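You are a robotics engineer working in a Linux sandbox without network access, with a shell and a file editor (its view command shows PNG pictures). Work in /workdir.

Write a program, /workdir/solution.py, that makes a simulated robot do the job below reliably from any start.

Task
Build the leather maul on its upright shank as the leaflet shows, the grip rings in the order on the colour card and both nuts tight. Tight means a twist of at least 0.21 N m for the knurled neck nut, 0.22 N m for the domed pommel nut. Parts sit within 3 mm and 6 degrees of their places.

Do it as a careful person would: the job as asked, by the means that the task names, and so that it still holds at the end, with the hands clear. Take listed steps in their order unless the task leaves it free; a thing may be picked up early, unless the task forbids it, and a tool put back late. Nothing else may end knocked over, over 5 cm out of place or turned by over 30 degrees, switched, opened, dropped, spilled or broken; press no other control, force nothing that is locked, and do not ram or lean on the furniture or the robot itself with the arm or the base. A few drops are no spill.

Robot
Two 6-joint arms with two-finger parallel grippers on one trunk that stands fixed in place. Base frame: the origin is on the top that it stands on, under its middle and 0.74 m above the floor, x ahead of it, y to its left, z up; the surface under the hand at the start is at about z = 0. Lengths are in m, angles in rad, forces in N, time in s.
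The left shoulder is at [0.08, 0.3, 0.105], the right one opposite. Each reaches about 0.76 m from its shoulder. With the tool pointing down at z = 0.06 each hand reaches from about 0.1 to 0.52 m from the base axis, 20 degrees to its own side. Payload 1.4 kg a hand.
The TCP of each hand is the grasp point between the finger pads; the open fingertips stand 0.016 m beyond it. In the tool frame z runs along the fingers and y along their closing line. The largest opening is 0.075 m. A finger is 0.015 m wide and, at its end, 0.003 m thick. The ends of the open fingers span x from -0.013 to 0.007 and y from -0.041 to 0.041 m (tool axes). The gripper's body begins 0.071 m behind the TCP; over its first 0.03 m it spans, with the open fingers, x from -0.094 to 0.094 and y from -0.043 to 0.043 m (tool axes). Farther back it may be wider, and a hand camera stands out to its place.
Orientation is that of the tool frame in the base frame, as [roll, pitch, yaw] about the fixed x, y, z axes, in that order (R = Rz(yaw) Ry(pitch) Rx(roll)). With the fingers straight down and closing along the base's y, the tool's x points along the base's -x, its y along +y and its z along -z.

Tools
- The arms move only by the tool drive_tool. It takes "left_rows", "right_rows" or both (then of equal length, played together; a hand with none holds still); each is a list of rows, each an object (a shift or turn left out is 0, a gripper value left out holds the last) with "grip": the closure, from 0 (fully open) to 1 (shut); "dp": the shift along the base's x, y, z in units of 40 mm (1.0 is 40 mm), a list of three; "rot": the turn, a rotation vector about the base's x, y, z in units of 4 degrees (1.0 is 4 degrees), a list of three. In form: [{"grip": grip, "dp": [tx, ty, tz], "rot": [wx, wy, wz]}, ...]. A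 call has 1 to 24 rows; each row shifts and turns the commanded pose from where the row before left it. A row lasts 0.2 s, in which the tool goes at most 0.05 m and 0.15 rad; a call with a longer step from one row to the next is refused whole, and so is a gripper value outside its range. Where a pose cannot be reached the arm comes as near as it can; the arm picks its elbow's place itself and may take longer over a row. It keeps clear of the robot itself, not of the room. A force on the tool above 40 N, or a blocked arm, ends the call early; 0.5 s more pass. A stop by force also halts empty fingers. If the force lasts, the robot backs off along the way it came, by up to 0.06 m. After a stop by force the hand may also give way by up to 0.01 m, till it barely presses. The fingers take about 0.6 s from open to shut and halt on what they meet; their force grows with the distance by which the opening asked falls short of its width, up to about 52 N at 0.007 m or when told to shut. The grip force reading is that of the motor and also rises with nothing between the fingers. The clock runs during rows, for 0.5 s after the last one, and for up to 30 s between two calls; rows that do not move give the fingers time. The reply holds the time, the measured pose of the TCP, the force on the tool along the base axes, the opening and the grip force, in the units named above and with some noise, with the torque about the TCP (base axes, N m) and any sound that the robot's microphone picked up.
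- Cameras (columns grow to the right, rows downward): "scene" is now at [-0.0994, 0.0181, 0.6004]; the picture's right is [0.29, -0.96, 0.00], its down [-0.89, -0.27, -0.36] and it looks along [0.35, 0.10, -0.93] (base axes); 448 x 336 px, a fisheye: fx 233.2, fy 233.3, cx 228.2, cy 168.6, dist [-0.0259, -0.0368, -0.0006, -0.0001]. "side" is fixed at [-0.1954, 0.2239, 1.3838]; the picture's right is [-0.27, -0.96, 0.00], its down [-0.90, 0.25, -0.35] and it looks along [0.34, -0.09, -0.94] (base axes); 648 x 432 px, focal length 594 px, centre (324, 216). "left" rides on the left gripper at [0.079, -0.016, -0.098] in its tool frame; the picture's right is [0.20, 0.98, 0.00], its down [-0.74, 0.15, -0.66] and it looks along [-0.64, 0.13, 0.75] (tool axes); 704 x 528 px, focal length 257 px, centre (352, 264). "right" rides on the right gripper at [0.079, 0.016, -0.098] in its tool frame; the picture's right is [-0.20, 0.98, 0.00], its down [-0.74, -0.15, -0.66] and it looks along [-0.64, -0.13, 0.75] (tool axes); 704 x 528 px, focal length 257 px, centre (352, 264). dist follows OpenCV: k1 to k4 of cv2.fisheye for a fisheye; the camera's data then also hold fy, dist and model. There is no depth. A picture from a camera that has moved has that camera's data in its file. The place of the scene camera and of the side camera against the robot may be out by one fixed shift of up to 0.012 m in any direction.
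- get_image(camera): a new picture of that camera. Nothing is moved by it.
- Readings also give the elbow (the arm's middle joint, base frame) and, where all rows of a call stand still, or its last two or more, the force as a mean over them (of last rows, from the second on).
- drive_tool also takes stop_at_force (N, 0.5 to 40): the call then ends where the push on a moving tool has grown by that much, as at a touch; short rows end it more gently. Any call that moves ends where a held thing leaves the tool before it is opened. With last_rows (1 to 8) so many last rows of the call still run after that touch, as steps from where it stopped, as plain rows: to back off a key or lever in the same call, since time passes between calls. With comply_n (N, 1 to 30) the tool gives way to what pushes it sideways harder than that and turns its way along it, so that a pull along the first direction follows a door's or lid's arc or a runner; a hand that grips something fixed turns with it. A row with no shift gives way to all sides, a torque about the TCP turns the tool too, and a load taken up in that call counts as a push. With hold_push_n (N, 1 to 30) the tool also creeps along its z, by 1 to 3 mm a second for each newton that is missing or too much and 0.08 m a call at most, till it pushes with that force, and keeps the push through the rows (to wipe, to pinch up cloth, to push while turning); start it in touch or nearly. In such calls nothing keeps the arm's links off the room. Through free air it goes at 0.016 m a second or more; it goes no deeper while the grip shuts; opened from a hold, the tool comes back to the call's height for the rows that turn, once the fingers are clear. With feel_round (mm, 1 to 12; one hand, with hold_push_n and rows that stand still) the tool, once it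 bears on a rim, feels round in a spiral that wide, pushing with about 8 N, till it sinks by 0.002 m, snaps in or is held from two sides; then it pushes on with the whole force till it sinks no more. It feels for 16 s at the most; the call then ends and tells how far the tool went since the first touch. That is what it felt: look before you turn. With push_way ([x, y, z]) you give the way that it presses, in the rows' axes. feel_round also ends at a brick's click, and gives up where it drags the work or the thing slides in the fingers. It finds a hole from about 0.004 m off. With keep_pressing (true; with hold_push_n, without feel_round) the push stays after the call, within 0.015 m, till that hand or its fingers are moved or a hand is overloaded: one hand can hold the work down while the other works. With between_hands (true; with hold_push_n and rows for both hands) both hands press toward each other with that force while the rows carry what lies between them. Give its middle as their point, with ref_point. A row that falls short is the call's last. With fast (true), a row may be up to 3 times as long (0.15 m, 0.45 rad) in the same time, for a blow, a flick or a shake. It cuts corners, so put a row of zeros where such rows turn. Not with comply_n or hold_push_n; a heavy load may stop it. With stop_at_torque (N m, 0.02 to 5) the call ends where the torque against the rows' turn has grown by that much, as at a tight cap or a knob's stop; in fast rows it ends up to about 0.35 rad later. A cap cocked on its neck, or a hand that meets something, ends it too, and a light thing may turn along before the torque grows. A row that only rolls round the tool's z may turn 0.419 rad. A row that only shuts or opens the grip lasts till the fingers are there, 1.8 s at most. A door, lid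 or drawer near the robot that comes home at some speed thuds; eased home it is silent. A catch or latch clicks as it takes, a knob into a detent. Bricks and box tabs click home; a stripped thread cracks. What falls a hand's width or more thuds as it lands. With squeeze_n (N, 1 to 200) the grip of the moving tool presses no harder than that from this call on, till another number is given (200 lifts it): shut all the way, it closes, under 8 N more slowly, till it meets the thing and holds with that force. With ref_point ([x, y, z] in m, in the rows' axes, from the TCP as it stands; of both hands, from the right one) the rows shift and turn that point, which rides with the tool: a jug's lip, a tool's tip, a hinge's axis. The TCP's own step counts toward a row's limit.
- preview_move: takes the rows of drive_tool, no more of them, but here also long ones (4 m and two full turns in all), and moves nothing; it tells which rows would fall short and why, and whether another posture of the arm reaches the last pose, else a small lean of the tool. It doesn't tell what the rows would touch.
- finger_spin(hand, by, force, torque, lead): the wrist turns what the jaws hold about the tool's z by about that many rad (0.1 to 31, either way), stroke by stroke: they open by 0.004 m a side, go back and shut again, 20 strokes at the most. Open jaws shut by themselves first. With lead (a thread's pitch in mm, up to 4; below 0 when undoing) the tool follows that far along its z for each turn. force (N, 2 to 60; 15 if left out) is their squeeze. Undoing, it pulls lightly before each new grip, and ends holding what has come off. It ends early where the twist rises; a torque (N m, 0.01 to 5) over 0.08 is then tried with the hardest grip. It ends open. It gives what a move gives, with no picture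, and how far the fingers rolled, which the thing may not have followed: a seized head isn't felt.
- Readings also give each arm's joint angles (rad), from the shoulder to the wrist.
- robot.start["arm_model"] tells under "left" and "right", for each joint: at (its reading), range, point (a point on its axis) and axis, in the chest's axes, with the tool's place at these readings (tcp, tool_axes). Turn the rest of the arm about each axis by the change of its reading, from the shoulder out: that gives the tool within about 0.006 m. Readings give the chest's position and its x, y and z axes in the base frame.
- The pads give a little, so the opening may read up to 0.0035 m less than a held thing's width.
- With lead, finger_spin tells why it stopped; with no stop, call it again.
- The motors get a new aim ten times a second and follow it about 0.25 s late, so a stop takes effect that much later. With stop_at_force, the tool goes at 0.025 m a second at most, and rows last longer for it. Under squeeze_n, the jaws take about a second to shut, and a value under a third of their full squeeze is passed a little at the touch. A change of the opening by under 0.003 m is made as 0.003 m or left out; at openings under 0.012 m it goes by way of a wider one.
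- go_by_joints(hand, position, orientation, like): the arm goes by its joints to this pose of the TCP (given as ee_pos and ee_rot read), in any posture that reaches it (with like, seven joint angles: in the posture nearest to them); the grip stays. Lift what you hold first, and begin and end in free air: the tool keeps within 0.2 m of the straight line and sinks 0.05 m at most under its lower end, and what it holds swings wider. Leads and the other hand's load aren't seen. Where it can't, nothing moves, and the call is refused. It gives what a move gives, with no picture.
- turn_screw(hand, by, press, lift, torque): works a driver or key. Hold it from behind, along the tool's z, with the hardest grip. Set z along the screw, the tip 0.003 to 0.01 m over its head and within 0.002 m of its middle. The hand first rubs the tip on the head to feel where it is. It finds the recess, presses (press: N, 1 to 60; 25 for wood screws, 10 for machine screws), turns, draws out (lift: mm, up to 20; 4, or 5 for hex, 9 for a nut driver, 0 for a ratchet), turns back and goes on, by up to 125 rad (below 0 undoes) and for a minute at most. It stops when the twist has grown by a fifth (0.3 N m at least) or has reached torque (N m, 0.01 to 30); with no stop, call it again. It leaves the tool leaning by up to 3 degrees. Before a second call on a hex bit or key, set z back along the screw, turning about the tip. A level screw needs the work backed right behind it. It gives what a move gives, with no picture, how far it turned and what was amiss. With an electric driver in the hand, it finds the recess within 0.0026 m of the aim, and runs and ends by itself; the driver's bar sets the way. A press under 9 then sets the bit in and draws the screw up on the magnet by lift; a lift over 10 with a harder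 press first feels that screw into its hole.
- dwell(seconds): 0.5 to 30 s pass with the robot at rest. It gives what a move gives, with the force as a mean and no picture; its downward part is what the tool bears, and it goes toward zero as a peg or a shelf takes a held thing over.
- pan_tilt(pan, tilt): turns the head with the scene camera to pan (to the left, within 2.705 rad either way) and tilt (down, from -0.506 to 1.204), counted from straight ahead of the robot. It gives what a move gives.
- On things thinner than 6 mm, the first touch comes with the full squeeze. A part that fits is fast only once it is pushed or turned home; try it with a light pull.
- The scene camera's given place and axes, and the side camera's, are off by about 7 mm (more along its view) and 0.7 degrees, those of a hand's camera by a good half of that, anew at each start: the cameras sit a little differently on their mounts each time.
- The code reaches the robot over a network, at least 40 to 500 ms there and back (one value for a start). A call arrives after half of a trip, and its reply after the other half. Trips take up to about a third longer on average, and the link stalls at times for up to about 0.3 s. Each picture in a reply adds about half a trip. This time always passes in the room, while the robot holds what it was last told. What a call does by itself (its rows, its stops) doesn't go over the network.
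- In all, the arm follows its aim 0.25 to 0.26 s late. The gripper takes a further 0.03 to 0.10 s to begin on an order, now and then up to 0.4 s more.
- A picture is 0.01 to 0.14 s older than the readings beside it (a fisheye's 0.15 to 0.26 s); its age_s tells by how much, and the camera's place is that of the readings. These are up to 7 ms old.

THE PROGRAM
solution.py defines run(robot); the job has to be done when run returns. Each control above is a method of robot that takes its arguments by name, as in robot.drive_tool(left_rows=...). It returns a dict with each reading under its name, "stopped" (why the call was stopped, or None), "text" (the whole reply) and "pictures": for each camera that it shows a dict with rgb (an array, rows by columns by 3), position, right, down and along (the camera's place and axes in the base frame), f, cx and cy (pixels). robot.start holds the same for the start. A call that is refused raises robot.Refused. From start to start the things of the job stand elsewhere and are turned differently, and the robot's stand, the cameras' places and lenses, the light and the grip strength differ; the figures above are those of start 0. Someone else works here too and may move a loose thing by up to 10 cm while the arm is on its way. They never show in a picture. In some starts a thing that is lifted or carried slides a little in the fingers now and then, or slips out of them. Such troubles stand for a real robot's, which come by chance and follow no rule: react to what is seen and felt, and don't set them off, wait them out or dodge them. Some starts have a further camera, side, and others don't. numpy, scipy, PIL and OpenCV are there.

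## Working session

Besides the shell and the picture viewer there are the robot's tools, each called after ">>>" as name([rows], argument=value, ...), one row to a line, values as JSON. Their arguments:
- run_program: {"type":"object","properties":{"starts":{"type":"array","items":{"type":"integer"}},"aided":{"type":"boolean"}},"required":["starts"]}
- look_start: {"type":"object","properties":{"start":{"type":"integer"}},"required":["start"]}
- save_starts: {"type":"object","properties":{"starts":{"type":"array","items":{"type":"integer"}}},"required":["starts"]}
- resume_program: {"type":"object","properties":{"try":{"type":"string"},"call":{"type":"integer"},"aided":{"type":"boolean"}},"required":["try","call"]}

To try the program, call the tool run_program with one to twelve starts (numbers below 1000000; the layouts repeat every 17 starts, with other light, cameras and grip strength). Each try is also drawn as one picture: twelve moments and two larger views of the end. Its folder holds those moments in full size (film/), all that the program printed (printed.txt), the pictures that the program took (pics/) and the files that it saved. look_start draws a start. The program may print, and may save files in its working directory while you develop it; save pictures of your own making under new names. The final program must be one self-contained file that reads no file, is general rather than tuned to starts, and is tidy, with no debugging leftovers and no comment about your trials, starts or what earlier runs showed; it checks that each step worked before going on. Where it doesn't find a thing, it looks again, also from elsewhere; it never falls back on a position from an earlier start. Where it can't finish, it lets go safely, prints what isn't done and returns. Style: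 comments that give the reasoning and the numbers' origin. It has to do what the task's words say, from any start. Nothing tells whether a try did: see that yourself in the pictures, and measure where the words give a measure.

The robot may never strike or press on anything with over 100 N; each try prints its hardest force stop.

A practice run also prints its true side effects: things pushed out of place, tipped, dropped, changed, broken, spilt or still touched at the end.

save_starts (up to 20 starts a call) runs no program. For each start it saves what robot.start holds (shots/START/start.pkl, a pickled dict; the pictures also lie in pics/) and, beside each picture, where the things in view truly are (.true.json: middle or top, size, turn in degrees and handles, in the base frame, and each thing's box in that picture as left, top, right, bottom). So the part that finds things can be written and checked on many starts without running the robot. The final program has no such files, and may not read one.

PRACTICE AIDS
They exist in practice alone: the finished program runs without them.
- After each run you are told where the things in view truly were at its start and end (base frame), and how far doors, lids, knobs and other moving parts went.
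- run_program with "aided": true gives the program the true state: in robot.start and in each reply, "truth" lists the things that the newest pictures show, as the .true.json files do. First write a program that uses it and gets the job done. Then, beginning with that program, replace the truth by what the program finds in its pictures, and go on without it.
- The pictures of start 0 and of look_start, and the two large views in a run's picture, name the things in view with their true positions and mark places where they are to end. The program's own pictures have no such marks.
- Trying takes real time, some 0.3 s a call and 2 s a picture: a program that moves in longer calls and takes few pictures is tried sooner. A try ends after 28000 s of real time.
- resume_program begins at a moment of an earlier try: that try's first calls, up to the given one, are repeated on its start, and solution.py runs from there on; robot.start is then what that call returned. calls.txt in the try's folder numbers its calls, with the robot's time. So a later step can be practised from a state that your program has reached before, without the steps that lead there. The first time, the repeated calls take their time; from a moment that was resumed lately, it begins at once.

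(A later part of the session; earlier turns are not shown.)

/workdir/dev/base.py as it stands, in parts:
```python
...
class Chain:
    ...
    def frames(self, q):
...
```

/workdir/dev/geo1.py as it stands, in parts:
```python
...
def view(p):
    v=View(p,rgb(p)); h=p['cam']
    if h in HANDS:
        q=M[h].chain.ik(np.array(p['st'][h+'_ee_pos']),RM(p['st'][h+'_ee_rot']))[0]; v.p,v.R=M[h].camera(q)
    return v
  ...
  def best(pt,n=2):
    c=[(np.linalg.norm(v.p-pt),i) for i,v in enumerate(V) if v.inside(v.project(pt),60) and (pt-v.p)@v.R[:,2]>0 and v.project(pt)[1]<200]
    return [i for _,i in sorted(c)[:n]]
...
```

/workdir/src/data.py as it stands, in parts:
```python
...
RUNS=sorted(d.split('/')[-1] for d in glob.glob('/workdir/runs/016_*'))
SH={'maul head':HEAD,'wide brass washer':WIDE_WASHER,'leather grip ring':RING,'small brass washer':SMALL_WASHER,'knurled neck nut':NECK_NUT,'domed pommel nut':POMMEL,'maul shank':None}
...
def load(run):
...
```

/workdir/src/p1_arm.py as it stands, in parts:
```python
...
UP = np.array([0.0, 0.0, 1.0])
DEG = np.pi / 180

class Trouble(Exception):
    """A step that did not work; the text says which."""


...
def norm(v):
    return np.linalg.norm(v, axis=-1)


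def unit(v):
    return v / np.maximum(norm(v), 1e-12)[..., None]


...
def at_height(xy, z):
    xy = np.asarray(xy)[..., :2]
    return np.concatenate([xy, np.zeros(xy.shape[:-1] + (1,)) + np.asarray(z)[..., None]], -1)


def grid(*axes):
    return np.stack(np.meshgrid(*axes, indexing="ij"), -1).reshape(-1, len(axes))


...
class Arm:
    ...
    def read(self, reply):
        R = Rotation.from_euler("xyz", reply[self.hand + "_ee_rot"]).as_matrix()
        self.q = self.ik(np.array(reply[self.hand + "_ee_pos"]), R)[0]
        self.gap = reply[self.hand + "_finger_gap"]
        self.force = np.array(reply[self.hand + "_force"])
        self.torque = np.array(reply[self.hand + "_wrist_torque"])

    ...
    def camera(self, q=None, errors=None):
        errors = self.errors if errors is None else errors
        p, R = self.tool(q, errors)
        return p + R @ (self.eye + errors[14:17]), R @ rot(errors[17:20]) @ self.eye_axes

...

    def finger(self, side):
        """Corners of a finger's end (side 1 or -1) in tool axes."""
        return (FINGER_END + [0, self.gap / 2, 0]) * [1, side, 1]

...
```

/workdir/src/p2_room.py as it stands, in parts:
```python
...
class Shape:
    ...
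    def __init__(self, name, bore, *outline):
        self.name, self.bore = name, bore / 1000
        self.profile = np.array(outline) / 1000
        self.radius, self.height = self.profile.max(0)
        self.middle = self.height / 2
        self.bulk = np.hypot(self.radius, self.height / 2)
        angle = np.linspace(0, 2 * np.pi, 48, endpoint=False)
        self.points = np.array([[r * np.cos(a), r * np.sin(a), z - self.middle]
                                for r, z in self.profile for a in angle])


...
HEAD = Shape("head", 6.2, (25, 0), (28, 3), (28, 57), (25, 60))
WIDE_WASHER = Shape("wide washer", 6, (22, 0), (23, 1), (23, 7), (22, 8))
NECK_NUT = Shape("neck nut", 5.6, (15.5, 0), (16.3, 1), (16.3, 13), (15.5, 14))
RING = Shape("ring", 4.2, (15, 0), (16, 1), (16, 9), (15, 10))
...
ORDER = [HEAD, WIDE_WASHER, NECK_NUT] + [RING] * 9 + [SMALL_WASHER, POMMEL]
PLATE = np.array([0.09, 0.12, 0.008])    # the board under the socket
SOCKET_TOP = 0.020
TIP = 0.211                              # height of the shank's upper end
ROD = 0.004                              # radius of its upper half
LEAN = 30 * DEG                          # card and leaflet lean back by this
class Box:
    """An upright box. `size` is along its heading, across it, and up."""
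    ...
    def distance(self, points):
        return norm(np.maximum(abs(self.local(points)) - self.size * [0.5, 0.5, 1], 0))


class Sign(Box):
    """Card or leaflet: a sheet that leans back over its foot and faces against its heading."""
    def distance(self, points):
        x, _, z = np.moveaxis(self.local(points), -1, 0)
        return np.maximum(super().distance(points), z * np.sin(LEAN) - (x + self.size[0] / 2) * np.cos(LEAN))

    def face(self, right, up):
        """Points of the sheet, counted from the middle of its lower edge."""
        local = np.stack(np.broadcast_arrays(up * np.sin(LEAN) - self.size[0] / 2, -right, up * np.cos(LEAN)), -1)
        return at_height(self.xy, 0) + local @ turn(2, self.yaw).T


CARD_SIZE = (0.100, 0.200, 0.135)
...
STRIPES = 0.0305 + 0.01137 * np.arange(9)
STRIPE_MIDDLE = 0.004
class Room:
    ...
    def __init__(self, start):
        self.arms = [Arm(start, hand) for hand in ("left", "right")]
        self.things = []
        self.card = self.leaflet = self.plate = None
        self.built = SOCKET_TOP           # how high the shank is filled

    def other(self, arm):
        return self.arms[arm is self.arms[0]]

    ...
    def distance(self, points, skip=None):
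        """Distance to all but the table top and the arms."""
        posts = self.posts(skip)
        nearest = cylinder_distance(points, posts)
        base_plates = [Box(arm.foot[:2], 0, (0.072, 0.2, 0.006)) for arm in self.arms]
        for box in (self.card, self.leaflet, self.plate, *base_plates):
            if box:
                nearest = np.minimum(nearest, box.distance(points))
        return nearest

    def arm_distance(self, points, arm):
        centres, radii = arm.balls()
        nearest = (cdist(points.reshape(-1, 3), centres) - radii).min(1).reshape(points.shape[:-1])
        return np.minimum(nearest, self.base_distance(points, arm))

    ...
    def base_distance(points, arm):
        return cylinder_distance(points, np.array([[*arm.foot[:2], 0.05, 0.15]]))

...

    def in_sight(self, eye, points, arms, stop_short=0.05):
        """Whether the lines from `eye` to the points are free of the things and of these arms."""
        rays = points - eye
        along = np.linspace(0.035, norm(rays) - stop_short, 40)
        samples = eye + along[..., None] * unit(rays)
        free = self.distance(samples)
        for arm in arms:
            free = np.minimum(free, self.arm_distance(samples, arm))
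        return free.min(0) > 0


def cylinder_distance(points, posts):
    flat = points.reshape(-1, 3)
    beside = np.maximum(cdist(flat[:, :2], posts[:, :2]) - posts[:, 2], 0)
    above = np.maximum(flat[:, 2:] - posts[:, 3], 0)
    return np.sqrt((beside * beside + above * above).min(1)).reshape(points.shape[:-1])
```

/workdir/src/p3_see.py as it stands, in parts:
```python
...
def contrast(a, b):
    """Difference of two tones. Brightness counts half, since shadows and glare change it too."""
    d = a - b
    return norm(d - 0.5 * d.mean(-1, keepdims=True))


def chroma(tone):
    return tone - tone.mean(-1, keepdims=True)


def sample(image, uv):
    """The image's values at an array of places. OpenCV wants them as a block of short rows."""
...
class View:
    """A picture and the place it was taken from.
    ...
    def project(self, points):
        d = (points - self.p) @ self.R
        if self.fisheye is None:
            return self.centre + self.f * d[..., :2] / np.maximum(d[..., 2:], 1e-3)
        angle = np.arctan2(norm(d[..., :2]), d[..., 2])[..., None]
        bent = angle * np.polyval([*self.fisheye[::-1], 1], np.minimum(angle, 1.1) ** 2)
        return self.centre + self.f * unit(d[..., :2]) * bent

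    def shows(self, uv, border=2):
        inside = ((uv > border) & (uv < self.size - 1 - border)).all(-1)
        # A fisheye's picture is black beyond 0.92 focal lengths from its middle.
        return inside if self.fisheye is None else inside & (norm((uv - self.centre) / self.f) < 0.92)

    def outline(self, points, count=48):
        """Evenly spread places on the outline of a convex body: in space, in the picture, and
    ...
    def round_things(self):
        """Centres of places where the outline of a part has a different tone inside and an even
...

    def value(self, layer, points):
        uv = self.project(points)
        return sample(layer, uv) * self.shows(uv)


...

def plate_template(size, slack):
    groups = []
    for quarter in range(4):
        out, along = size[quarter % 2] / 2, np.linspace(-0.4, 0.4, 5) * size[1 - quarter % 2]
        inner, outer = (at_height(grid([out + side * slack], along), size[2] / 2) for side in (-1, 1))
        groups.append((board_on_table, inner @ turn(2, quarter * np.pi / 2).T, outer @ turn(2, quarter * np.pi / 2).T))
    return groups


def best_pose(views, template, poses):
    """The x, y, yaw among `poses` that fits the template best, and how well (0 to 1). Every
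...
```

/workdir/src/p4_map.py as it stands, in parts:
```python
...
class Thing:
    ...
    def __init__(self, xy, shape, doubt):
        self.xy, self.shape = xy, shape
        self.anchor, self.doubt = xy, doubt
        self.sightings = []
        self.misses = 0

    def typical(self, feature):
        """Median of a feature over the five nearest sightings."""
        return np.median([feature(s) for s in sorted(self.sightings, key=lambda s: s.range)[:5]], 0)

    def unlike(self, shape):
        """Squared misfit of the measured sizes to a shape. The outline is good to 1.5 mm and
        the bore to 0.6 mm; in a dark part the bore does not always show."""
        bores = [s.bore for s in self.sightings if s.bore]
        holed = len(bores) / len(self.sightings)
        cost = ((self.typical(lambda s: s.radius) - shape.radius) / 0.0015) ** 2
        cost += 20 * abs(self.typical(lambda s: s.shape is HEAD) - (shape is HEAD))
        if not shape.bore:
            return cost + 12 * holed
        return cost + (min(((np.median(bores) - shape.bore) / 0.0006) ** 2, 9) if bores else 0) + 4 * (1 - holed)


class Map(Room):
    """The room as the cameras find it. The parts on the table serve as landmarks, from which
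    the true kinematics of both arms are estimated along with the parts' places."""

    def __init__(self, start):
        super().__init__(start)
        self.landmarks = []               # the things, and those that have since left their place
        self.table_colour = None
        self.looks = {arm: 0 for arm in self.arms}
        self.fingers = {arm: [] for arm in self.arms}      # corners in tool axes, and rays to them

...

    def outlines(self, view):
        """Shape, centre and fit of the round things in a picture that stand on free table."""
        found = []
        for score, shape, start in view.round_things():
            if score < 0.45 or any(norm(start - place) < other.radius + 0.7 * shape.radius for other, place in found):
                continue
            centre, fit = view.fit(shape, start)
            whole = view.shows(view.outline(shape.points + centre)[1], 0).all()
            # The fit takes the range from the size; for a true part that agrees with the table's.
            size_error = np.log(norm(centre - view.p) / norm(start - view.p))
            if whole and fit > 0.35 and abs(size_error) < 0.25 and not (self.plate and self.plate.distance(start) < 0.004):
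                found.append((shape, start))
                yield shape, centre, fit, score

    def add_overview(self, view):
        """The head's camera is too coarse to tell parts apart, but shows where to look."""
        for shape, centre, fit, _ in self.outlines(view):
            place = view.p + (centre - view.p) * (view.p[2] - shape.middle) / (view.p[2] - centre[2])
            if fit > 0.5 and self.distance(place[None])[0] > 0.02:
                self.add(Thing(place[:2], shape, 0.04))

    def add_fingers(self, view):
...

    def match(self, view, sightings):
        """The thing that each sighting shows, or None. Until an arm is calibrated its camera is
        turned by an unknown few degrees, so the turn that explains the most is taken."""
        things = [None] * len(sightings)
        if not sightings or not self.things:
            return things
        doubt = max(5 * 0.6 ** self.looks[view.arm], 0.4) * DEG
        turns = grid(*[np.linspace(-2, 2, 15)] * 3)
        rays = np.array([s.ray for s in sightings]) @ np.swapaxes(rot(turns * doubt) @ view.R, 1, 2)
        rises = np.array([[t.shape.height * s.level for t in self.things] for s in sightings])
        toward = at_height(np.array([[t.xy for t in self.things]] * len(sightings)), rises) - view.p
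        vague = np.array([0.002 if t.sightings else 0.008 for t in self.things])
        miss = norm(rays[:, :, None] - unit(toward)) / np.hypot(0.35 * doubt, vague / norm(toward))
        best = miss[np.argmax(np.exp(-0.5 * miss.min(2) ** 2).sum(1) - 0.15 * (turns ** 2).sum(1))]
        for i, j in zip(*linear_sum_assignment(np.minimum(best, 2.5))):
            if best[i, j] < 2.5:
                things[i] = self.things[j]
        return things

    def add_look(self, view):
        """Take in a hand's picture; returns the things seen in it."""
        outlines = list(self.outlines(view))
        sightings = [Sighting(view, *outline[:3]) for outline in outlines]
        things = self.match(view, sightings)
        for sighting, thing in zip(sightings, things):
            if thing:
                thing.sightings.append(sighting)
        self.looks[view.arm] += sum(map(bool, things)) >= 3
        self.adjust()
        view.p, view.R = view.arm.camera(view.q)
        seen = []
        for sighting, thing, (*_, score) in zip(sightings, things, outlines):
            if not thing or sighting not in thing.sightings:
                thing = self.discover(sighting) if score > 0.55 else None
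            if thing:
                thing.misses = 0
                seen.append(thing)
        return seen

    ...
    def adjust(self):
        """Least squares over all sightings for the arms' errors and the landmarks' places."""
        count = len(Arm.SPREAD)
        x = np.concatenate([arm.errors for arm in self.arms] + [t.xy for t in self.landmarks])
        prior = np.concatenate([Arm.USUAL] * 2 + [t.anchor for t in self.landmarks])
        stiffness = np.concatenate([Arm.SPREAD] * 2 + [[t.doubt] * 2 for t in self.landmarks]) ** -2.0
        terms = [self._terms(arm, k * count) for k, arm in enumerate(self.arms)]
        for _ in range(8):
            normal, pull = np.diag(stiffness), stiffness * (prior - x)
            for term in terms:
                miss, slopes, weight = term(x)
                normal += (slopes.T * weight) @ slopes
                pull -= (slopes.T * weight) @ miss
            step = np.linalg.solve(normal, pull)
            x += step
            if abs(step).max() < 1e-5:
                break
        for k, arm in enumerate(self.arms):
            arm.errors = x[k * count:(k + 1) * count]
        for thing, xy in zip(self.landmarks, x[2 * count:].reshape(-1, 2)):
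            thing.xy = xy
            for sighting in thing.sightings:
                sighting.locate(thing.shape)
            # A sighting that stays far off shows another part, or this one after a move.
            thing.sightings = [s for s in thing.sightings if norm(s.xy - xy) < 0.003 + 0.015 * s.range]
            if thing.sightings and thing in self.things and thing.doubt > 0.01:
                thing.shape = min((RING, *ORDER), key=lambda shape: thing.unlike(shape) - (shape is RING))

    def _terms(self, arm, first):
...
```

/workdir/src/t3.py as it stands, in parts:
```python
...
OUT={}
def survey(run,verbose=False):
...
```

View /workdir/view/a.png

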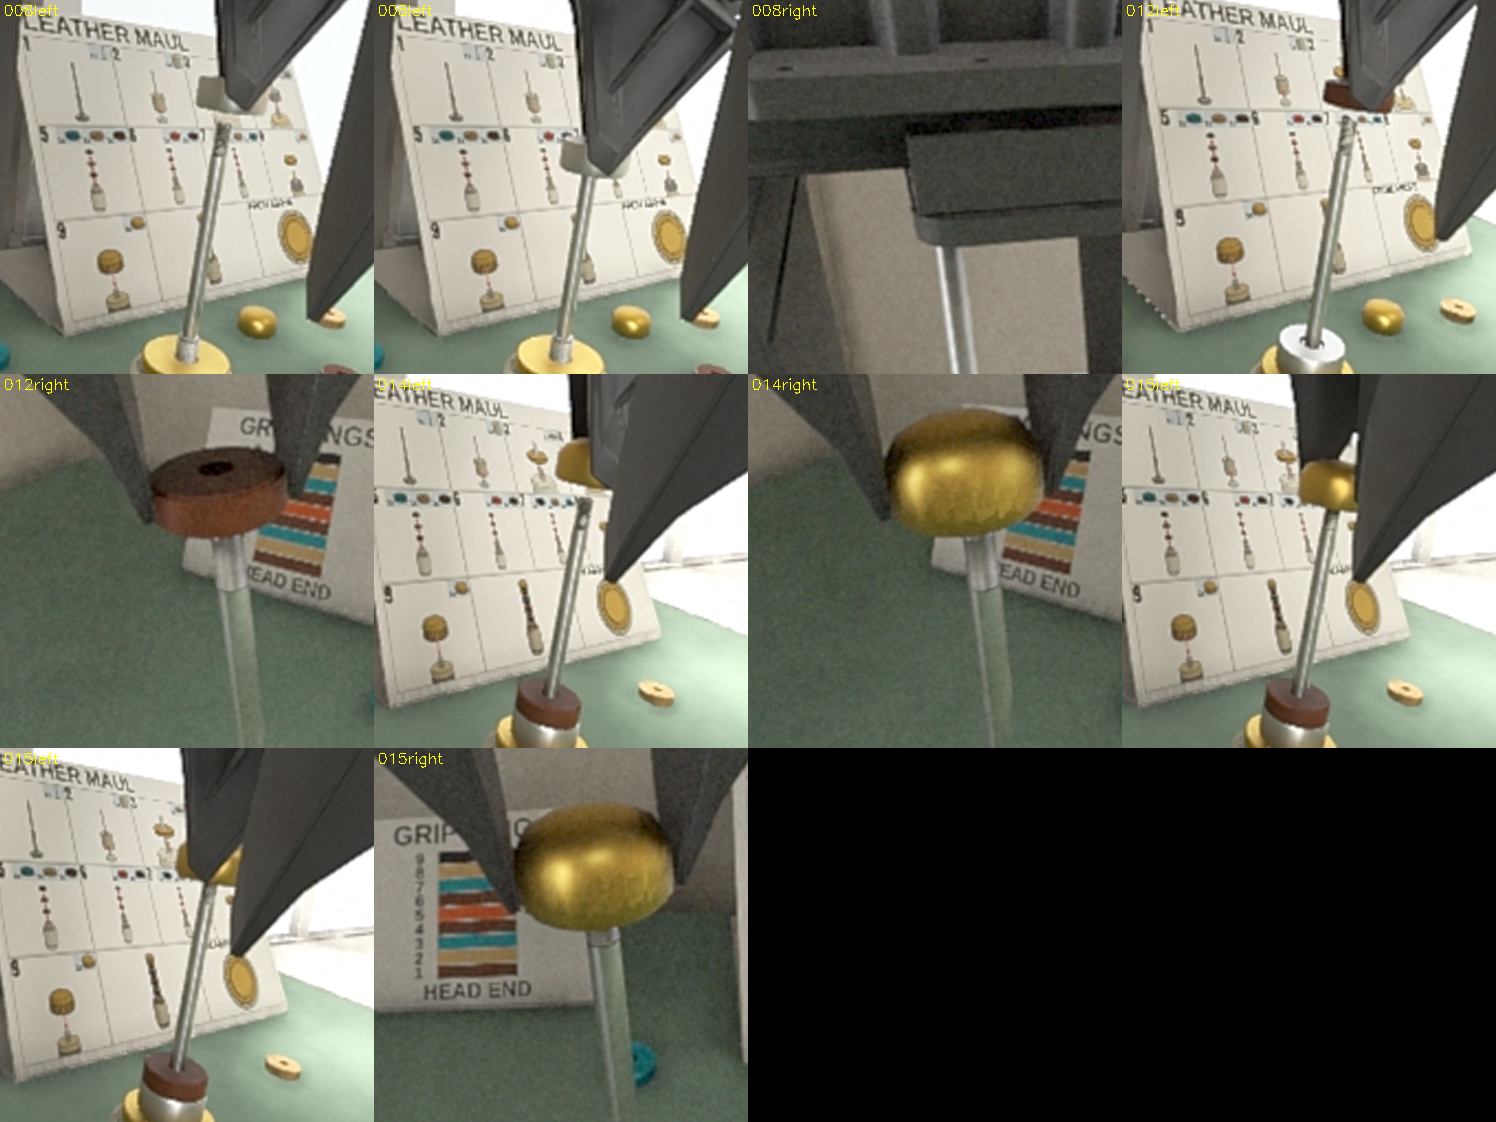

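```bash
cd /workdir/src; export OMP_NUM_THREADS=1; python3 - <<'EOF'
s=open('p2_room.py').read()
a=s.index('    def in_sight(self'); b=s.index('def cylinder_distance')
s=s[:a]+'''    def in_sight(self, arm, q, points, stop_short=0.035):
        """Whether the camera of the arm at posture q has a free line to each point."""
        eye = arm.camera(q)[0]
        rays = points - eye
        samples = eye + np.linspace(0.02, norm(rays) - stop_short, 40)[..., None] * unit(rays)
        free = np.minimum(self.distance(samples), self.arm_distance(samples, self.other(arm)))
        return np.minimum(free, self.base_distance(samples, arm)).min(0) > 0


'''+s[b:]
s=s.replace('''        base_plates = [Box(arm.foot[:2], 0, (0.072, 0.2, 0.006)) for arm in self.arms]
        for box in (self.card, self.leaflet, self.plate, *base_plates):
            if box:
                nearest = np.minimum(nearest, box.distance(points))
        return nearest
''','''        return np.minimum(nearest, self.box_distance(points))

    def box_distance(self, points):
        boxes = (self.card, self.leaflet, self.plate, *self.base_plates)
        return np.min([box.distance(points) for box in boxes if box], 0)
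''')
s=s.replace('''        self.card = self.leaflet = self.plate = None
''','''        self.card = self.leaflet = self.plate = None
        self.base_plates = [Box(arm.foot[:2], 0, (0.072, 0.2, 0.006)) for arm in self.arms]
''')
s=s.replace('''        self.middle = self.height / 2
''','''        self.middle = self.height / 2
        # Fingertips go almost down to the table, but take the tall head above its middle.
        self.hold = 0.003 if self.height < 0.03 else 0.04
''')
s=s.replace('''PLATE = np.array([0.09, 0.12, 0.008])    # the board under the socket
SOCKET_TOP = 0.020
''','''PLATE = np.array([0.09, 0.12, 0.008])    # the board under the socket
SOCKET_TOP = 0.020
SEATS = SOCKET_TOP + np.cumsum([0] + [shape.height for shape in ORDER])
''')
open('p2_room.py','w').write(s)

s=open('p1_arm.py').read()
s=s.replace('''    def finger(self, side):''','''    def frames(self, q, points):
        """Whether the camera at each posture has each point in the part of its picture that the
        fingers leave free, and the lines from the camera to the points."""
        eye, axes = self.camera(q)
        rays = points - eye[..., None, :]
        local = rays @ axes
        across, down = np.moveaxis(local[..., :2] / np.maximum(local[..., 2:], 1e-3), -1, 0)
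        return (abs(across) < 1.2) & (down > -0.88) & (down < np.where(abs(across) > 0.7, 0, -0.3)), rays

    def finger(self, side):''')
open('p1_arm.py','w').write(s)

s=open('p3_see.py').read()
s=s.replace('''    def value(self, layer, points):''','''    def across(self, point):
        """The level direction square to the line of sight."""
        return unit(np.cross(point - self.p, UP))

    def rod(self, xy, lowest, reach):
        """How far across the line of sight the shank's top stands from xy, and how clearly.
        The bright steel mirrors its surroundings, so its edges are faint and are summed along
        each 6 mm of it before their strength is taken."""
        pixel, heights = 0.0002, np.arange(TIP - 0.003, lowest, -0.001)
        offsets = np.arange(-reach - 0.006, reach + 0.006, pixel)
        points = at_height(xy, 0) + heights[:, None, None] * UP + offsets[:, None] * self.across(at_height(xy, TIP))
        strip = cv2.blur(sample(self.tone, self.project(points)), (1, 6))
        half = int(1.2 * norm(points[0, 0] - self.p) / self.f[0] / pixel)
        edge = np.sqrt(contrast(np.roll(strip, half, 1), np.roll(strip, -half, 1))).mean(0)
        width = round(ROD / pixel)
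        score = (np.roll(edge, width) * np.roll(edge, -width))[abs(offsets) < reach]
        return offsets[abs(offsets) < reach][np.argmax(score)], score.max()

    def seek(self, points, shifts, hidden=(), keep=lambda rim: True):
        """For each shift in space, how well the outline of a body lies on edges (0 to 1). Left
        out are the places behind the `hidden` bodies, and those that `keep` rejects."""
        rim, uv, normals = self.outline(points, 96)
        free = self.shows(uv) & keep(rim)
        for body in hidden:
            hull = cv2.convexHull(self.project(body).astype(np.float32))
            free &= [cv2.pointPolygonTest(hull, tuple(place), True) < -2 for place in uv]
        uv = self.project(rim[free] + shifts[:, None])
        inner, outer = (sample(self.tone, uv + k * normals[free]) for k in (-1.2, 1.2))
        return np.tanh(contrast(inner, outer) / 0.25).sum(1) / max(free.sum(), 20)

    def value(self, layer, points):''')
s=s.replace('''def plate_template(size, slack):''','''def stripes_template(slack):
    """The four borders of the card's block of stripes."""
    card, across = Sign((0, 0), 0, CARD_SIZE), STRIPE_MIDDLE + np.linspace(-0.025, 0.025, 6)
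    groups = []
    for side, end in ((-1, STRIPES[0]), (1, STRIPES[-1])):
        groups.append((print_on_paper, *(card.face(across, end + side * (0.005 + k * slack)) for k in (-1, 1))))
        groups.append((print_on_paper, *(card.face(STRIPE_MIDDLE + side * (0.032 + k * slack), STRIPES) for k in (-1, 1))))
    return groups


def plate_template(size, slack):''')
open('p3_see.py','w').write(s)

s=open('p4_map.py').read()
s=s.replace('''        cost = ((self.typical(lambda s: s.radius) - shape.radius) / 0.0015) ** 2
''','''        cost = min(((self.typical(lambda s: s.radius) - shape.radius) / 0.0015) ** 2, 4 if shape is NECK_NUT else 25)
''')
a=s.index('    def outlines(self'); b=s.index('    def add_overview')
s=s[:a]+'''    def outlines(self, view):
        """Shape, centre, fit and score of the round things in a picture that stand on free table."""
        found = []
        for score, size, start in view.round_things():
            if score < 0.45 or self.box_distance(at_height(start, 0)) < 0.006:
                continue
            if any(norm(start - place) < shape.radius + 0.7 * size.radius for shape, place in found):
                continue
            fits = []
            for shape in [HEAD] if size is HEAD else [RING, WIDE_WASHER]:
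                centre, fit = view.fit(shape, start)
                # The fit takes the range from the size; for a true part that agrees with the table's.
                size_error = abs(np.log(norm(centre - view.p) / norm(start - view.p)))
                if fit > 0.35 and size_error < 0.25 and view.shows(view.outline(shape.points + centre)[1], 0).all():
                    fits.append((fit - 2 * size_error, shape, centre, fit))
            if fits:
                _, shape, centre, fit = max(fits, key=lambda item: item[0])
                found.append((shape, start))
                yield shape, centre, fit, score

'''+s[b:]
s=s.replace('''            if thing.sightings and thing in self.things and thing.doubt > 0.01:
                thing.shape = min((RING, *ORDER), key=lambda shape: thing.unlike(shape) - (shape is RING))
''','''            if thing.sightings and not thing.known:
                thing.shape = min(ORDER, key=lambda shape: thing.unlike(shape) - (shape is RING))
''')
s=s.replace('''        self.misses = 0

''','''        self.known = False                # whether its colour, too, has told its shape

''',1)
s=s.replace('''            if thing:
                thing.misses = 0
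                seen.append(thing)
''','''            if thing:
                seen.append(thing)
''')
s=s.replace('''        self.looks = {arm: 0 for arm in self.arms}
''','''        self.white = self.colours = None  # the card's paper, and the colour of each part in ORDER
        self.looks = {arm: 0 for arm in self.arms}
''')
s=s.replace('''    def match(self, view, sightings):''','''    def read_card(self, view):
        """Take the rings' colours from the card; False if its stripes do not all show cleanly."""
        near = np.r_[self.card.xy, self.card.yaw] + grid(*[np.linspace(-1, 1, 21)] * 2, [-0.04, 0, 0.04]) * [0.02, 0.02, 1]
        pose = best_pose([view], stripes_template(0.003), near)[0]
        pose, score = best_pose([view], stripes_template(0.0015), pose + grid(*[np.linspace(-1, 1, 7)] * 3) * [0.002, 0.002, 0.03])
        card = Sign(pose[:2], pose[2], CARD_SIZE)
        across = STRIPE_MIDDLE + np.linspace(-0.024, 0.024, 13)
        stripes = sample(view.tone, view.project(card.face(across, STRIPES[:, None])))
        paper = np.median(sample(view.tone, view.project(card.face(0.05, STRIPES))), 0)
        colours = np.median(stripes, 1)
        uneven = np.percentile(contrast(stripes, colours[:, None]), 80, axis=1).max()
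        note('card', score, uneven, colours - paper)  # dev
        if score < 0.5 or uneven > 0.15:
            return False
        self.white = chroma(paper) - view.table_colour
        self.colours = [None, BRASS, STEEL, *(colours - paper), BRASS, BRASS]
        return True

    def assign(self, first):
        """The thing for each place in ORDER from `first` on; None where none fits."""
        things = [t for t in self.things if t.sightings]
        costs = np.full((len(ORDER) - first, len(things) + len(ORDER)), 25.0)
        for j, thing in enumerate(things):
            colour = thing.typical(lambda s: s.colour) - self.white
            costs[:, j] = [thing.unlike(shape) + unlike_colour(colour, shape, wanted)
                           for shape, wanted in zip(ORDER[first:], self.colours[first:])]
        chosen = [things[j] if j < len(things) else None for j in linear_sum_assignment(costs)[1]]
        self.costs = costs[linear_sum_assignment(costs)]  # dev
        for shape, thing in zip(ORDER[first:], chosen):
            if thing:
                thing.shape, thing.known = shape, True
        return chosen

    def match(self, view, sightings):''')
s=s.replace('''class Map(Room):''','''# Colours as tones less that of white paper.
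BRASS = np.array([0.35, 0.17, -0.52])
STEEL = np.zeros(3)


def unlike_colour(colour, shape, wanted):
    """Squared misfit of a part's colour. Hue is steady from view to view; its strength is not,
    least of all in metal, whose brightness tells nothing."""
    if wanted is None:
        return 0
    hue, miss = unit(chroma(wanted)), chroma(colour - wanted)
    strength = miss @ hue
    leeway = 0.06 + norm(chroma(wanted)) * (0.25 if shape is RING else 0.45)
    cost = (norm(miss - strength * hue) / (0.03 + 0.1 * leeway)) ** 2 + (strength / leeway) ** 2
    # The table, against which the parts' brightness is taken, has 0.5 of the paper's tone.
    return cost + (shape is RING) * (((colour - wanted).mean() - 0.5) / 0.3) ** 2


class Map(Room):''')
open('p4_map.py','w').write(s)
s=open('p1_arm.py').read()
s=s.replace('''

class Trouble''','''from dev_note import note  # dev


class Trouble''',1)
open('p1_arm.py','w').write(s)
EOF
cat > dev_note.py <<'EOF'
import numpy as np
np.set_printoptions(precision=2,suppress=True,linewidth=190)
CLOCK=[0,0]; NOTES=[]; QUIET=[False]
def note(*a):
    a=[(round(float(x),3) if isinstance(x,(float,np.floating)) else x) for x in a]
    s=f'[{CLOCK[0]:.0f}s #{CLOCK[1]}] '+' '.join(str(x).replace('\n','') for x in a); NOTES.append(s)
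    if not QUIET[0]: print(s)
EOF
cat > t13.py <<'EOF'
from data import *
from p4_map import *
import t3,dev_note
for run in RUNS:
    m=t3.survey(run); start,P,T=load(run); A={a.hand:a for a in m.arms}; t=[t for t in T if t['name']=='colour card']
    m.card=Sign(t[0]['centre'][:2],(t[0]['yaw']+90)*DEG,CARD_SIZE); best=[]
    for p in P[3:]:
        v=View(p,A[p['cam']],m.table_colour); uv=v.project(m.card.face(np.array([-.03,.05,-.03,.05]),np.array([.02,.02,.14,.14])))
        if v.shows(uv).all() and (m.card.face(0,.08)-v.p)@v.R[:,2]>.05: best.append((norm(uv[0]-uv[2]),v,p))
    dev_note.QUIET[0]=True
    for l,v,p in sorted(best,key=lambda b:-b[0])[:5]:
        ok=m.read_card(v); print('   ',round(l),dev_note.NOTES[-1][:(30 if not ok else 250)])
        if ok: break
    if m.colours:
        ch=m.assign(0); name={id(a):b['name'] for a,b in t3.OUT[run][1]}
        print('   ',m.costs.round(1),[SH.get(name.get(id(c))) is s for c,s in zip(ch,ORDER)].count(True),'white',m.white)
        print('   ',np.array([c.typical(lambda s:s.colour)-m.white for c in ch[3:12] if c]).round(2).tolist())
EOF
python3 t13.py
```

```text
016_start102 hints 12 4 7 8+ 5+ 10++++ 6+ 6 7 8 2 5+ 8 7 7 | 4s found 14 of 15 shift [-2.78 -1.92] turn -0.3 scale -0.21% rms 2.40 mm 0.30 2.53 [2, 2]
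    wrong [('small washer', 'ring', 2), ('wide washer', 'neck nut', 2)] false [([0.48, 0.09], 0)]
    97 [0s #0] card 0.838 0.07 [[-0.85 -1.35 -1.59] [-0.13 -0.36 -0.8 ] [-1.83 -0.48 -0.37] [-0.82 -1.33 -1.55] [-0.06 -1.   -1.66] [-0.81 -1.33 -1.58] [-1.83 -0.46 -0.34] [-0.11 -0.34 -0.78] [-1.59 -1.62 -1.6 ]]
    [0.1 7.9 2.5 6.  1.5 1.1 1.5 2.  2.  0.3 0.8 8.5 1.1 0.8] 14 white [ 0.08 -0.11  0.02]
    [[-0.8399999737739563, -1.3799999952316284, -1.7400000095367432], [0.1899999976158142, -0.05000000074505806, -0.5600000023841858], [-1.559999942779541, -0.11999999731779099, -0.029999999329447746], [-0.4699999988079071, -1.0199999809265137, -1.340000033378601], [0.4099999964237213, -0.550000011920929, -1.3300000429153442], [-0.30000001192092896, -0.8700000047683716, -1.2400000095367432], [-1.4800000190734863, 0.10000000149011612, 0.20999999344348907], [0.3400000035762787, 0.1599999964237213, -0.25999999046325684], [-1.149999976158142, -1.1299999952316284, -1.2599999904632568]]
016_start103 hints 15 10 6 7 0 8 8+ 4 10 12 2 10 4 1 8 | 4s found 14 of 15 shift [-3.88 -0.16] turn 0.0 scale -0.05% rms 0.44 mm 0.51 2.86 [2, 2]
    wrong [('small washer', 'ring', 9)] false [([0.45, -0.0], 0)]
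    182 [0s #0] card 0.858 0.043 [[-0.93 -1.42 -1.68] [-0.21 -0.43 -0.87] [-1.88 -0.53 -0.4 ] [-0.91 -1.39 -1.63] [-0.12 -1.07 -1.73] [-0.88 -1.36 -1.59] [-1.79 -0.49 -0.36] [-0.13 -0.35 -0.77] [-1.55 -1.56 -1.52]]
    [ 0.7  0.3 10.3  0.6  0.3  0.6  1.9  3.4  1.   1.   1.1  1.3  2.7  0.5] 14 white [ 0.11 -0.11 -0.  ]
    [[-0.27000001072883606, -0.7599999904632568, -1.059999942779541], [0.4399999976158142, 0.20000000298023224, -0.23000000417232513], [-1.4299999475479126, 0.09000000357627869, 0.23000000417232513], [-0.6299999952316284, -1.0800000429153442, -1.309999942779541], [0.5299999713897705, -0.4300000071525574, -1.3200000524520874], [-0.550000011920929, -0.9900000095367432, -1.2000000476837158], [-1.2200000286102295, 0.10000000149011612, 0.23000000417232513], [0.4399999976158142, 0.20999999344348907, -0.2199999988079071], [-1.090000033378601, -1.1200000047683716, -1.1200000047683716]]
016_start106 hints 12 11++ 4 9 2+ 0 9++ 4 9 11 8 5 4 6 5 | 4s found 14 of 14 shift [ 1.89 -3.89] turn -0.4 scale 0.87% rms 1.46 mm 0.43 2.20 [2, 2]
    wrong [('small washer', 'ring', 7)] false []
    81 [0s #0] card 0.769 0.047 [[-0.89 -1.27 -1.43] [-0.22 -0.43 -0.81] [-1.54 -0.55 -0.44] [-0.9  -1.3  -1.45] [-0.13 -1.01 -1.48] [-0.87 -1.29 -1.47] [-1.57 -0.51 -0.4 ] [-0.14 -0.36 -0.77] [-1.47 -1.53 -1.54]]
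    [0.  0.4 3.6 2.4 1.2 4.7 0.7 2.8 1.6 3.5 0.5 6.4 4.9 4.9] 14 white [ 0.17 -0.12 -0.06]
    [[-0.41999998688697815, -0.8600000143051147, -1.0800000429153442], [0.28999999165534973, 0.18000000715255737, -0.15000000596046448], [-1.6100000143051147, -0.07999999821186066, 0.11999999731779099], [-0.3700000047683716, -0.8299999833106995, -1.0399999618530273], [0.28999999165534973, -0.6200000047683716, -1.2599999904632568], [-0.36000001430511475, -0.8100000023841858, -1.0700000524520874], [-1.7200000286102295, -0.18000000715255737, -0.019999999552965164], [0.38999998569488525, 0.2199999988079071, -0.1899999976158142], [-1.1100000143051147, -1.0399999618530273, -1.0099999904632568]]
016_start107 hints 14 8 7 8 5 1 8 7 7 5 2 4 10 0 6 | 4s found 14 of 14 shift [-1.86 -3.74] turn 0.4 scale 0.15% rms 0.55 mm 0.50 1.60 [2, 2]
    wrong [('small washer', 'ring', 6)] false []
    100 [0s #0] card 0.215 1.065 [[-0.
    97 [0s #0] card 0.785 0.086 [[-0.76 -1.25 -1.46] [-0.07 -0.29 -0.7 ] [-1.69 -0.44 -0.31] [-0.83 -1.34 -1.57] [-0.07 -1.03 -1.67] [-0.9  -1.38 -1.61] [-1.89 -0.57 -0.44] [-0.26 -0.49 -0.94] [-1.8  -1.84 -1.82]]
    [0.3 0.4 3.8 1.  0.1 0.6 1.6 3.1 2.3 3.2 0.1 1.1 1.6 0.6] 14 white [ 0.1  -0.11  0.01]
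    [[-0.25999999046325684, -0.7900000214576721, -1.090000033378601], [0.41999998688697815, 0.17000000178813934, -0.27000001072883606], [-1.3600000143051147, 0.14000000059604645, 0.25999999046325684], [-0.2199999988079071, -0.7099999785423279, -1.0299999713897705], [0.5699999928474426, -0.4399999976158142, -1.2999999523162842], [-0.550000011920929, -1.1399999856948853, -1.4800000190734863], [-1.840000033378601, -0.3799999952316284, -0.25999999046325684], [0.25, 0.029999999329447746, -0.38999998569488525], [-1.059999942779541, -1.100000023841858, -1.100000023841858]]
016_start110 hints 14 5 8 8 5 5 4+ 4 7 6 4 8 3 1+ 9 | 4s found 14 of 16 shift [-0.61  7.04] turn 0.0 scale 0.51% rms 1.06 mm 0.40 1.57 [2, 2]
    wrong [('small washer', 'ring', 4)] false [([0.34, -0.63], 0), ([0.53, -0.7], 0)]
    149 [0s #0] card 0.795 0.124 [[-0.91 -1.39 -1.65] [-0.25 -0.46 -0.91] [-1.72 -0.54 -0.47] [-0.83 -1.28 -1.52] [-0.08 -0.92 -1.54] [-0.74 -1.2  -1.46] [-1.58 -0.37 -0.29] [-0.08 -0.25 -0.67] [-1.34 -1.36 -1.37]]
    [ 0.3  0.8 12.5  0.8  0.1  3.6  2.   1.6  1.4  1.1  0.3  2.6  1.1  0.8] 14 white [ 0.09 -0.11  0.02]
    [[-0.33000001311302185, -0.8899999856948853, -1.25], [0.27000001072883606, 0.03999999910593033, -0.4099999964237213], [-1.9299999475479126, -0.3199999928474426, -0.23000000417232513], [-0.5799999833106995, -1.0299999713897705, -1.2300000190734863], [0.27000001072883606, -0.7599999904632568, -1.4800000190734863], [-0.3100000023841858, -0.8199999928474426, -1.159999966621399], [-1.4500000476837158, 0.07999999821186066, 0.17000000178813934], [0.38999998569488525, 0.17000000178813934, -0.25999999046325684], [-0.9700000286102295, -1.0399999618530273, -1.100000023841858]]
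016_start112 hints 14 10 11 6 12 4 7 2 11 9 7 10 2 1 8 | 5s found 14 of 14 shift [ 5.34 -0.87] turn 0.4 scale 0.15% rms 0.48 mm 0.53 3.23 [2, 2]
    wrong [('small washer', 'ring', 8)] false []
    138 [0s #0] card 0.884 0.037 [[-0.86 -1.31 -1.49] [-0.18 -0.4  -0.8 ] [-1.74 -0.54 -0.41] [-0.89 -1.33 -1.5 ] [-0.13 -1.04 -1.57] [-0.9  -1.33 -1.5 ] [-1.72 -0.54 -0.42] [-0.22 -0.43 -0.84] [-1.56 -1.58 -1.52]]
    [1.1 1.6 3.6 2.3 0.4 1.4 4.  1.5 2.6 3.5 1.9 4.3 2.8 0.4] 14 white [ 0.1  -0.11  0.  ]
    [[-0.3400000035762787, -0.8500000238418579, -1.1299999952316284], [0.4699999988079071, 0.23000000417232513, -0.1899999976158142], [-1.4800000190734863, 0.09000000357627869, 0.2199999988079071], [-0.4699999988079071, -1.0, -1.2899999618530273], [0.5600000023841858, -0.4399999976158142, -1.1399999856948853], [-0.3100000023841858, -0.75, -1.0299999713897705], [-1.4199999570846558, -0.05000000074505806, 0.029999999329447746], [0.4300000071525574, 0.17000000178813934, -0.25999999046325684], [-1.100000023841858, -1.149999976158142, -1.159999966621399]]
016_start115 hints 13 4 8 8 5+ 8 6++ 7 10 6 2 3 7 1 5 | 5s found 14 of 15 shift [-9.08  4.35] turn 0.2 scale 0.26% rms 0.81 mm 0.49 2.19 [2, 2]
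    wrong [('small washer', 'ring', 2)] false [([0.35, -0.64], 0)]
    113 [0s #0] card 0.832 0.035 [[-0.77 -1.19 -1.38] [-0.12 -0.31 -0.73] [-1.52 -0.42 -0.32] [-0.74 -1.17 -1.35] [-0.04 -0.88 -1.41] [-0.73 -1.15 -1.34] [-1.49 -0.4  -0.31] [-0.09 -0.28 -0.7 ] [-1.36 -1.39 -1.37]]
    [0.  0.7 7.9 3.8 1.3 9.1 2.8 2.8 3.3 0.8 0.4 6.5 1.5 0.8] 14 white [ 0.09 -0.11  0.02]
    [[-0.28999999165534973, -0.7699999809265137, -1.1299999952316284], [0.3100000023841858, 0.07000000029802322, -0.38999998569488525], [-1.9299999475479126, -0.44999998807907104, -0.36000001430511475], [-0.25, -0.8100000023841858, -1.149999976158142], [0.5699999928474426, -0.41999998688697815, -1.190000057220459], [-0.2800000011920929, -0.8100000023841858, -1.1399999856948853], [-1.2200000286102295, 0.12999999523162842, 0.23999999463558197], [0.4000000059604645, 0.15000000596046448, -0.28999999165534973], [-1.5399999618530273, -1.5499999523162842, -1.590000033378601]]
016_start116 hints 12 9 3 11++ 5 4+ 8 5 9 6 5 8 7 11 3 | 5s found 14 of 14 shift [-2.16 -6.21] turn -0.1 scale 0.39% rms 0.69 mm 0.54 2.88 [2, 2]
    wrong [('small washer', 'ring', 6)] false []
    96 [0s #0] card 0.301 0.531 [[-1.
    82 [0s #0] card 0.248 0.738 [[ 0.
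    79 [0s #0] card 0.569 0.263 [[-0.
    72 [0s #0] card 0.673 0.175 [[-0.
    71 [0s #0] card 0.634 0.113 [[-0.89 -1.38 -1.71] [-0.14 -0.35 -0.75] [-1.83 -0.5  -0.38] [-0.88 -1.38 -1.69] [-0.04 -0.98 -1.62] [-0.84 -1.32 -1.59] [-1.81 -0.46 -0.34] [-0.12 -0.34 -0.75] [-1.62 -1.69 -1.68]]
    [0.2 0.2 1.3 1.2 0.1 0.3 1.2 1.2 0.1 0.2 0.  3.4 0.7 0.6] 14 white [ 0.12 -0.11 -0.01]
    [[-0.2800000011920929, -0.7799999713897705, -1.1100000143051147], [0.3799999952316284, 0.1899999976158142, -0.23000000417232513], [-1.4199999570846558, 0.09000000357627869, 0.23000000417232513], [-0.41999998688697815, -0.9200000166893005, -1.190000057220459], [0.5299999713897705, -0.44999998807907104, -1.2200000286102295], [-0.2800000011920929, -0.7699999809265137, -1.0199999809265137], [-1.3300000429153442, 0.10000000149011612, 0.23999999463558197], [0.3400000035762787, 0.12999999523162842, -0.27000001072883606], [-1.0299999713897705, -1.0499999523162842, -1.059999942779541]]
016_start118 hints 14 8 5 6 7+ 8 7 2 6 6 12 4 4 7 1 | 5s found 14 of 15 shift [1.98 3.28] turn 0.3 scale -0.07% rms 1.48 mm 0.56 2.74 [2, 2]
    wrong [('neck nut', 'wide washer', 2), ('small washer', 'ring', 4)] false [([0.36, -0.68], 0)]
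    118 [0s #0] card 0.797 0.108 [[-0.68 -1.1  -1.25] [ 0.01 -0.21 -0.6 ] [-1.54 -0.34 -0.18] [-0.71 -1.12 -1.27] [ 0.09 -0.81 -1.31] [-0.65 -1.1  -1.26] [-1.51 -0.32 -0.17] [ 0.02 -0.21 -0.6 ] [-1.34 -1.34 -1.26]]
    [ 0.1  0.9  6.1 12.5  0.1 10.   9.6  2.6  4.9  3.2  0.3  1.3  2.4  0.4] 14 white [ 0.11 -0.1  -0.01]
    [[-0.7400000095367432, -1.2400000095367432, -1.600000023841858], [0.47999998927116394, 0.25, -0.12999999523162842], [-2.109999895095825, -0.5899999737739563, -0.46000000834465027], [-0.7900000214576721, -1.25, -1.5399999618530273], [0.5400000214576721, -0.44999998807907104, -1.159999966621399], [-0.27000001072883606, -0.7799999713897705, -1.1200000047683716], [-1.4800000190734863, 0.07000000029802322, 0.23999999463558197], [0.44999998807907104, 0.18000000715255737, -0.25999999046325684], [-1.0099999904632568, -1.0399999618530273, -1.0]]
```

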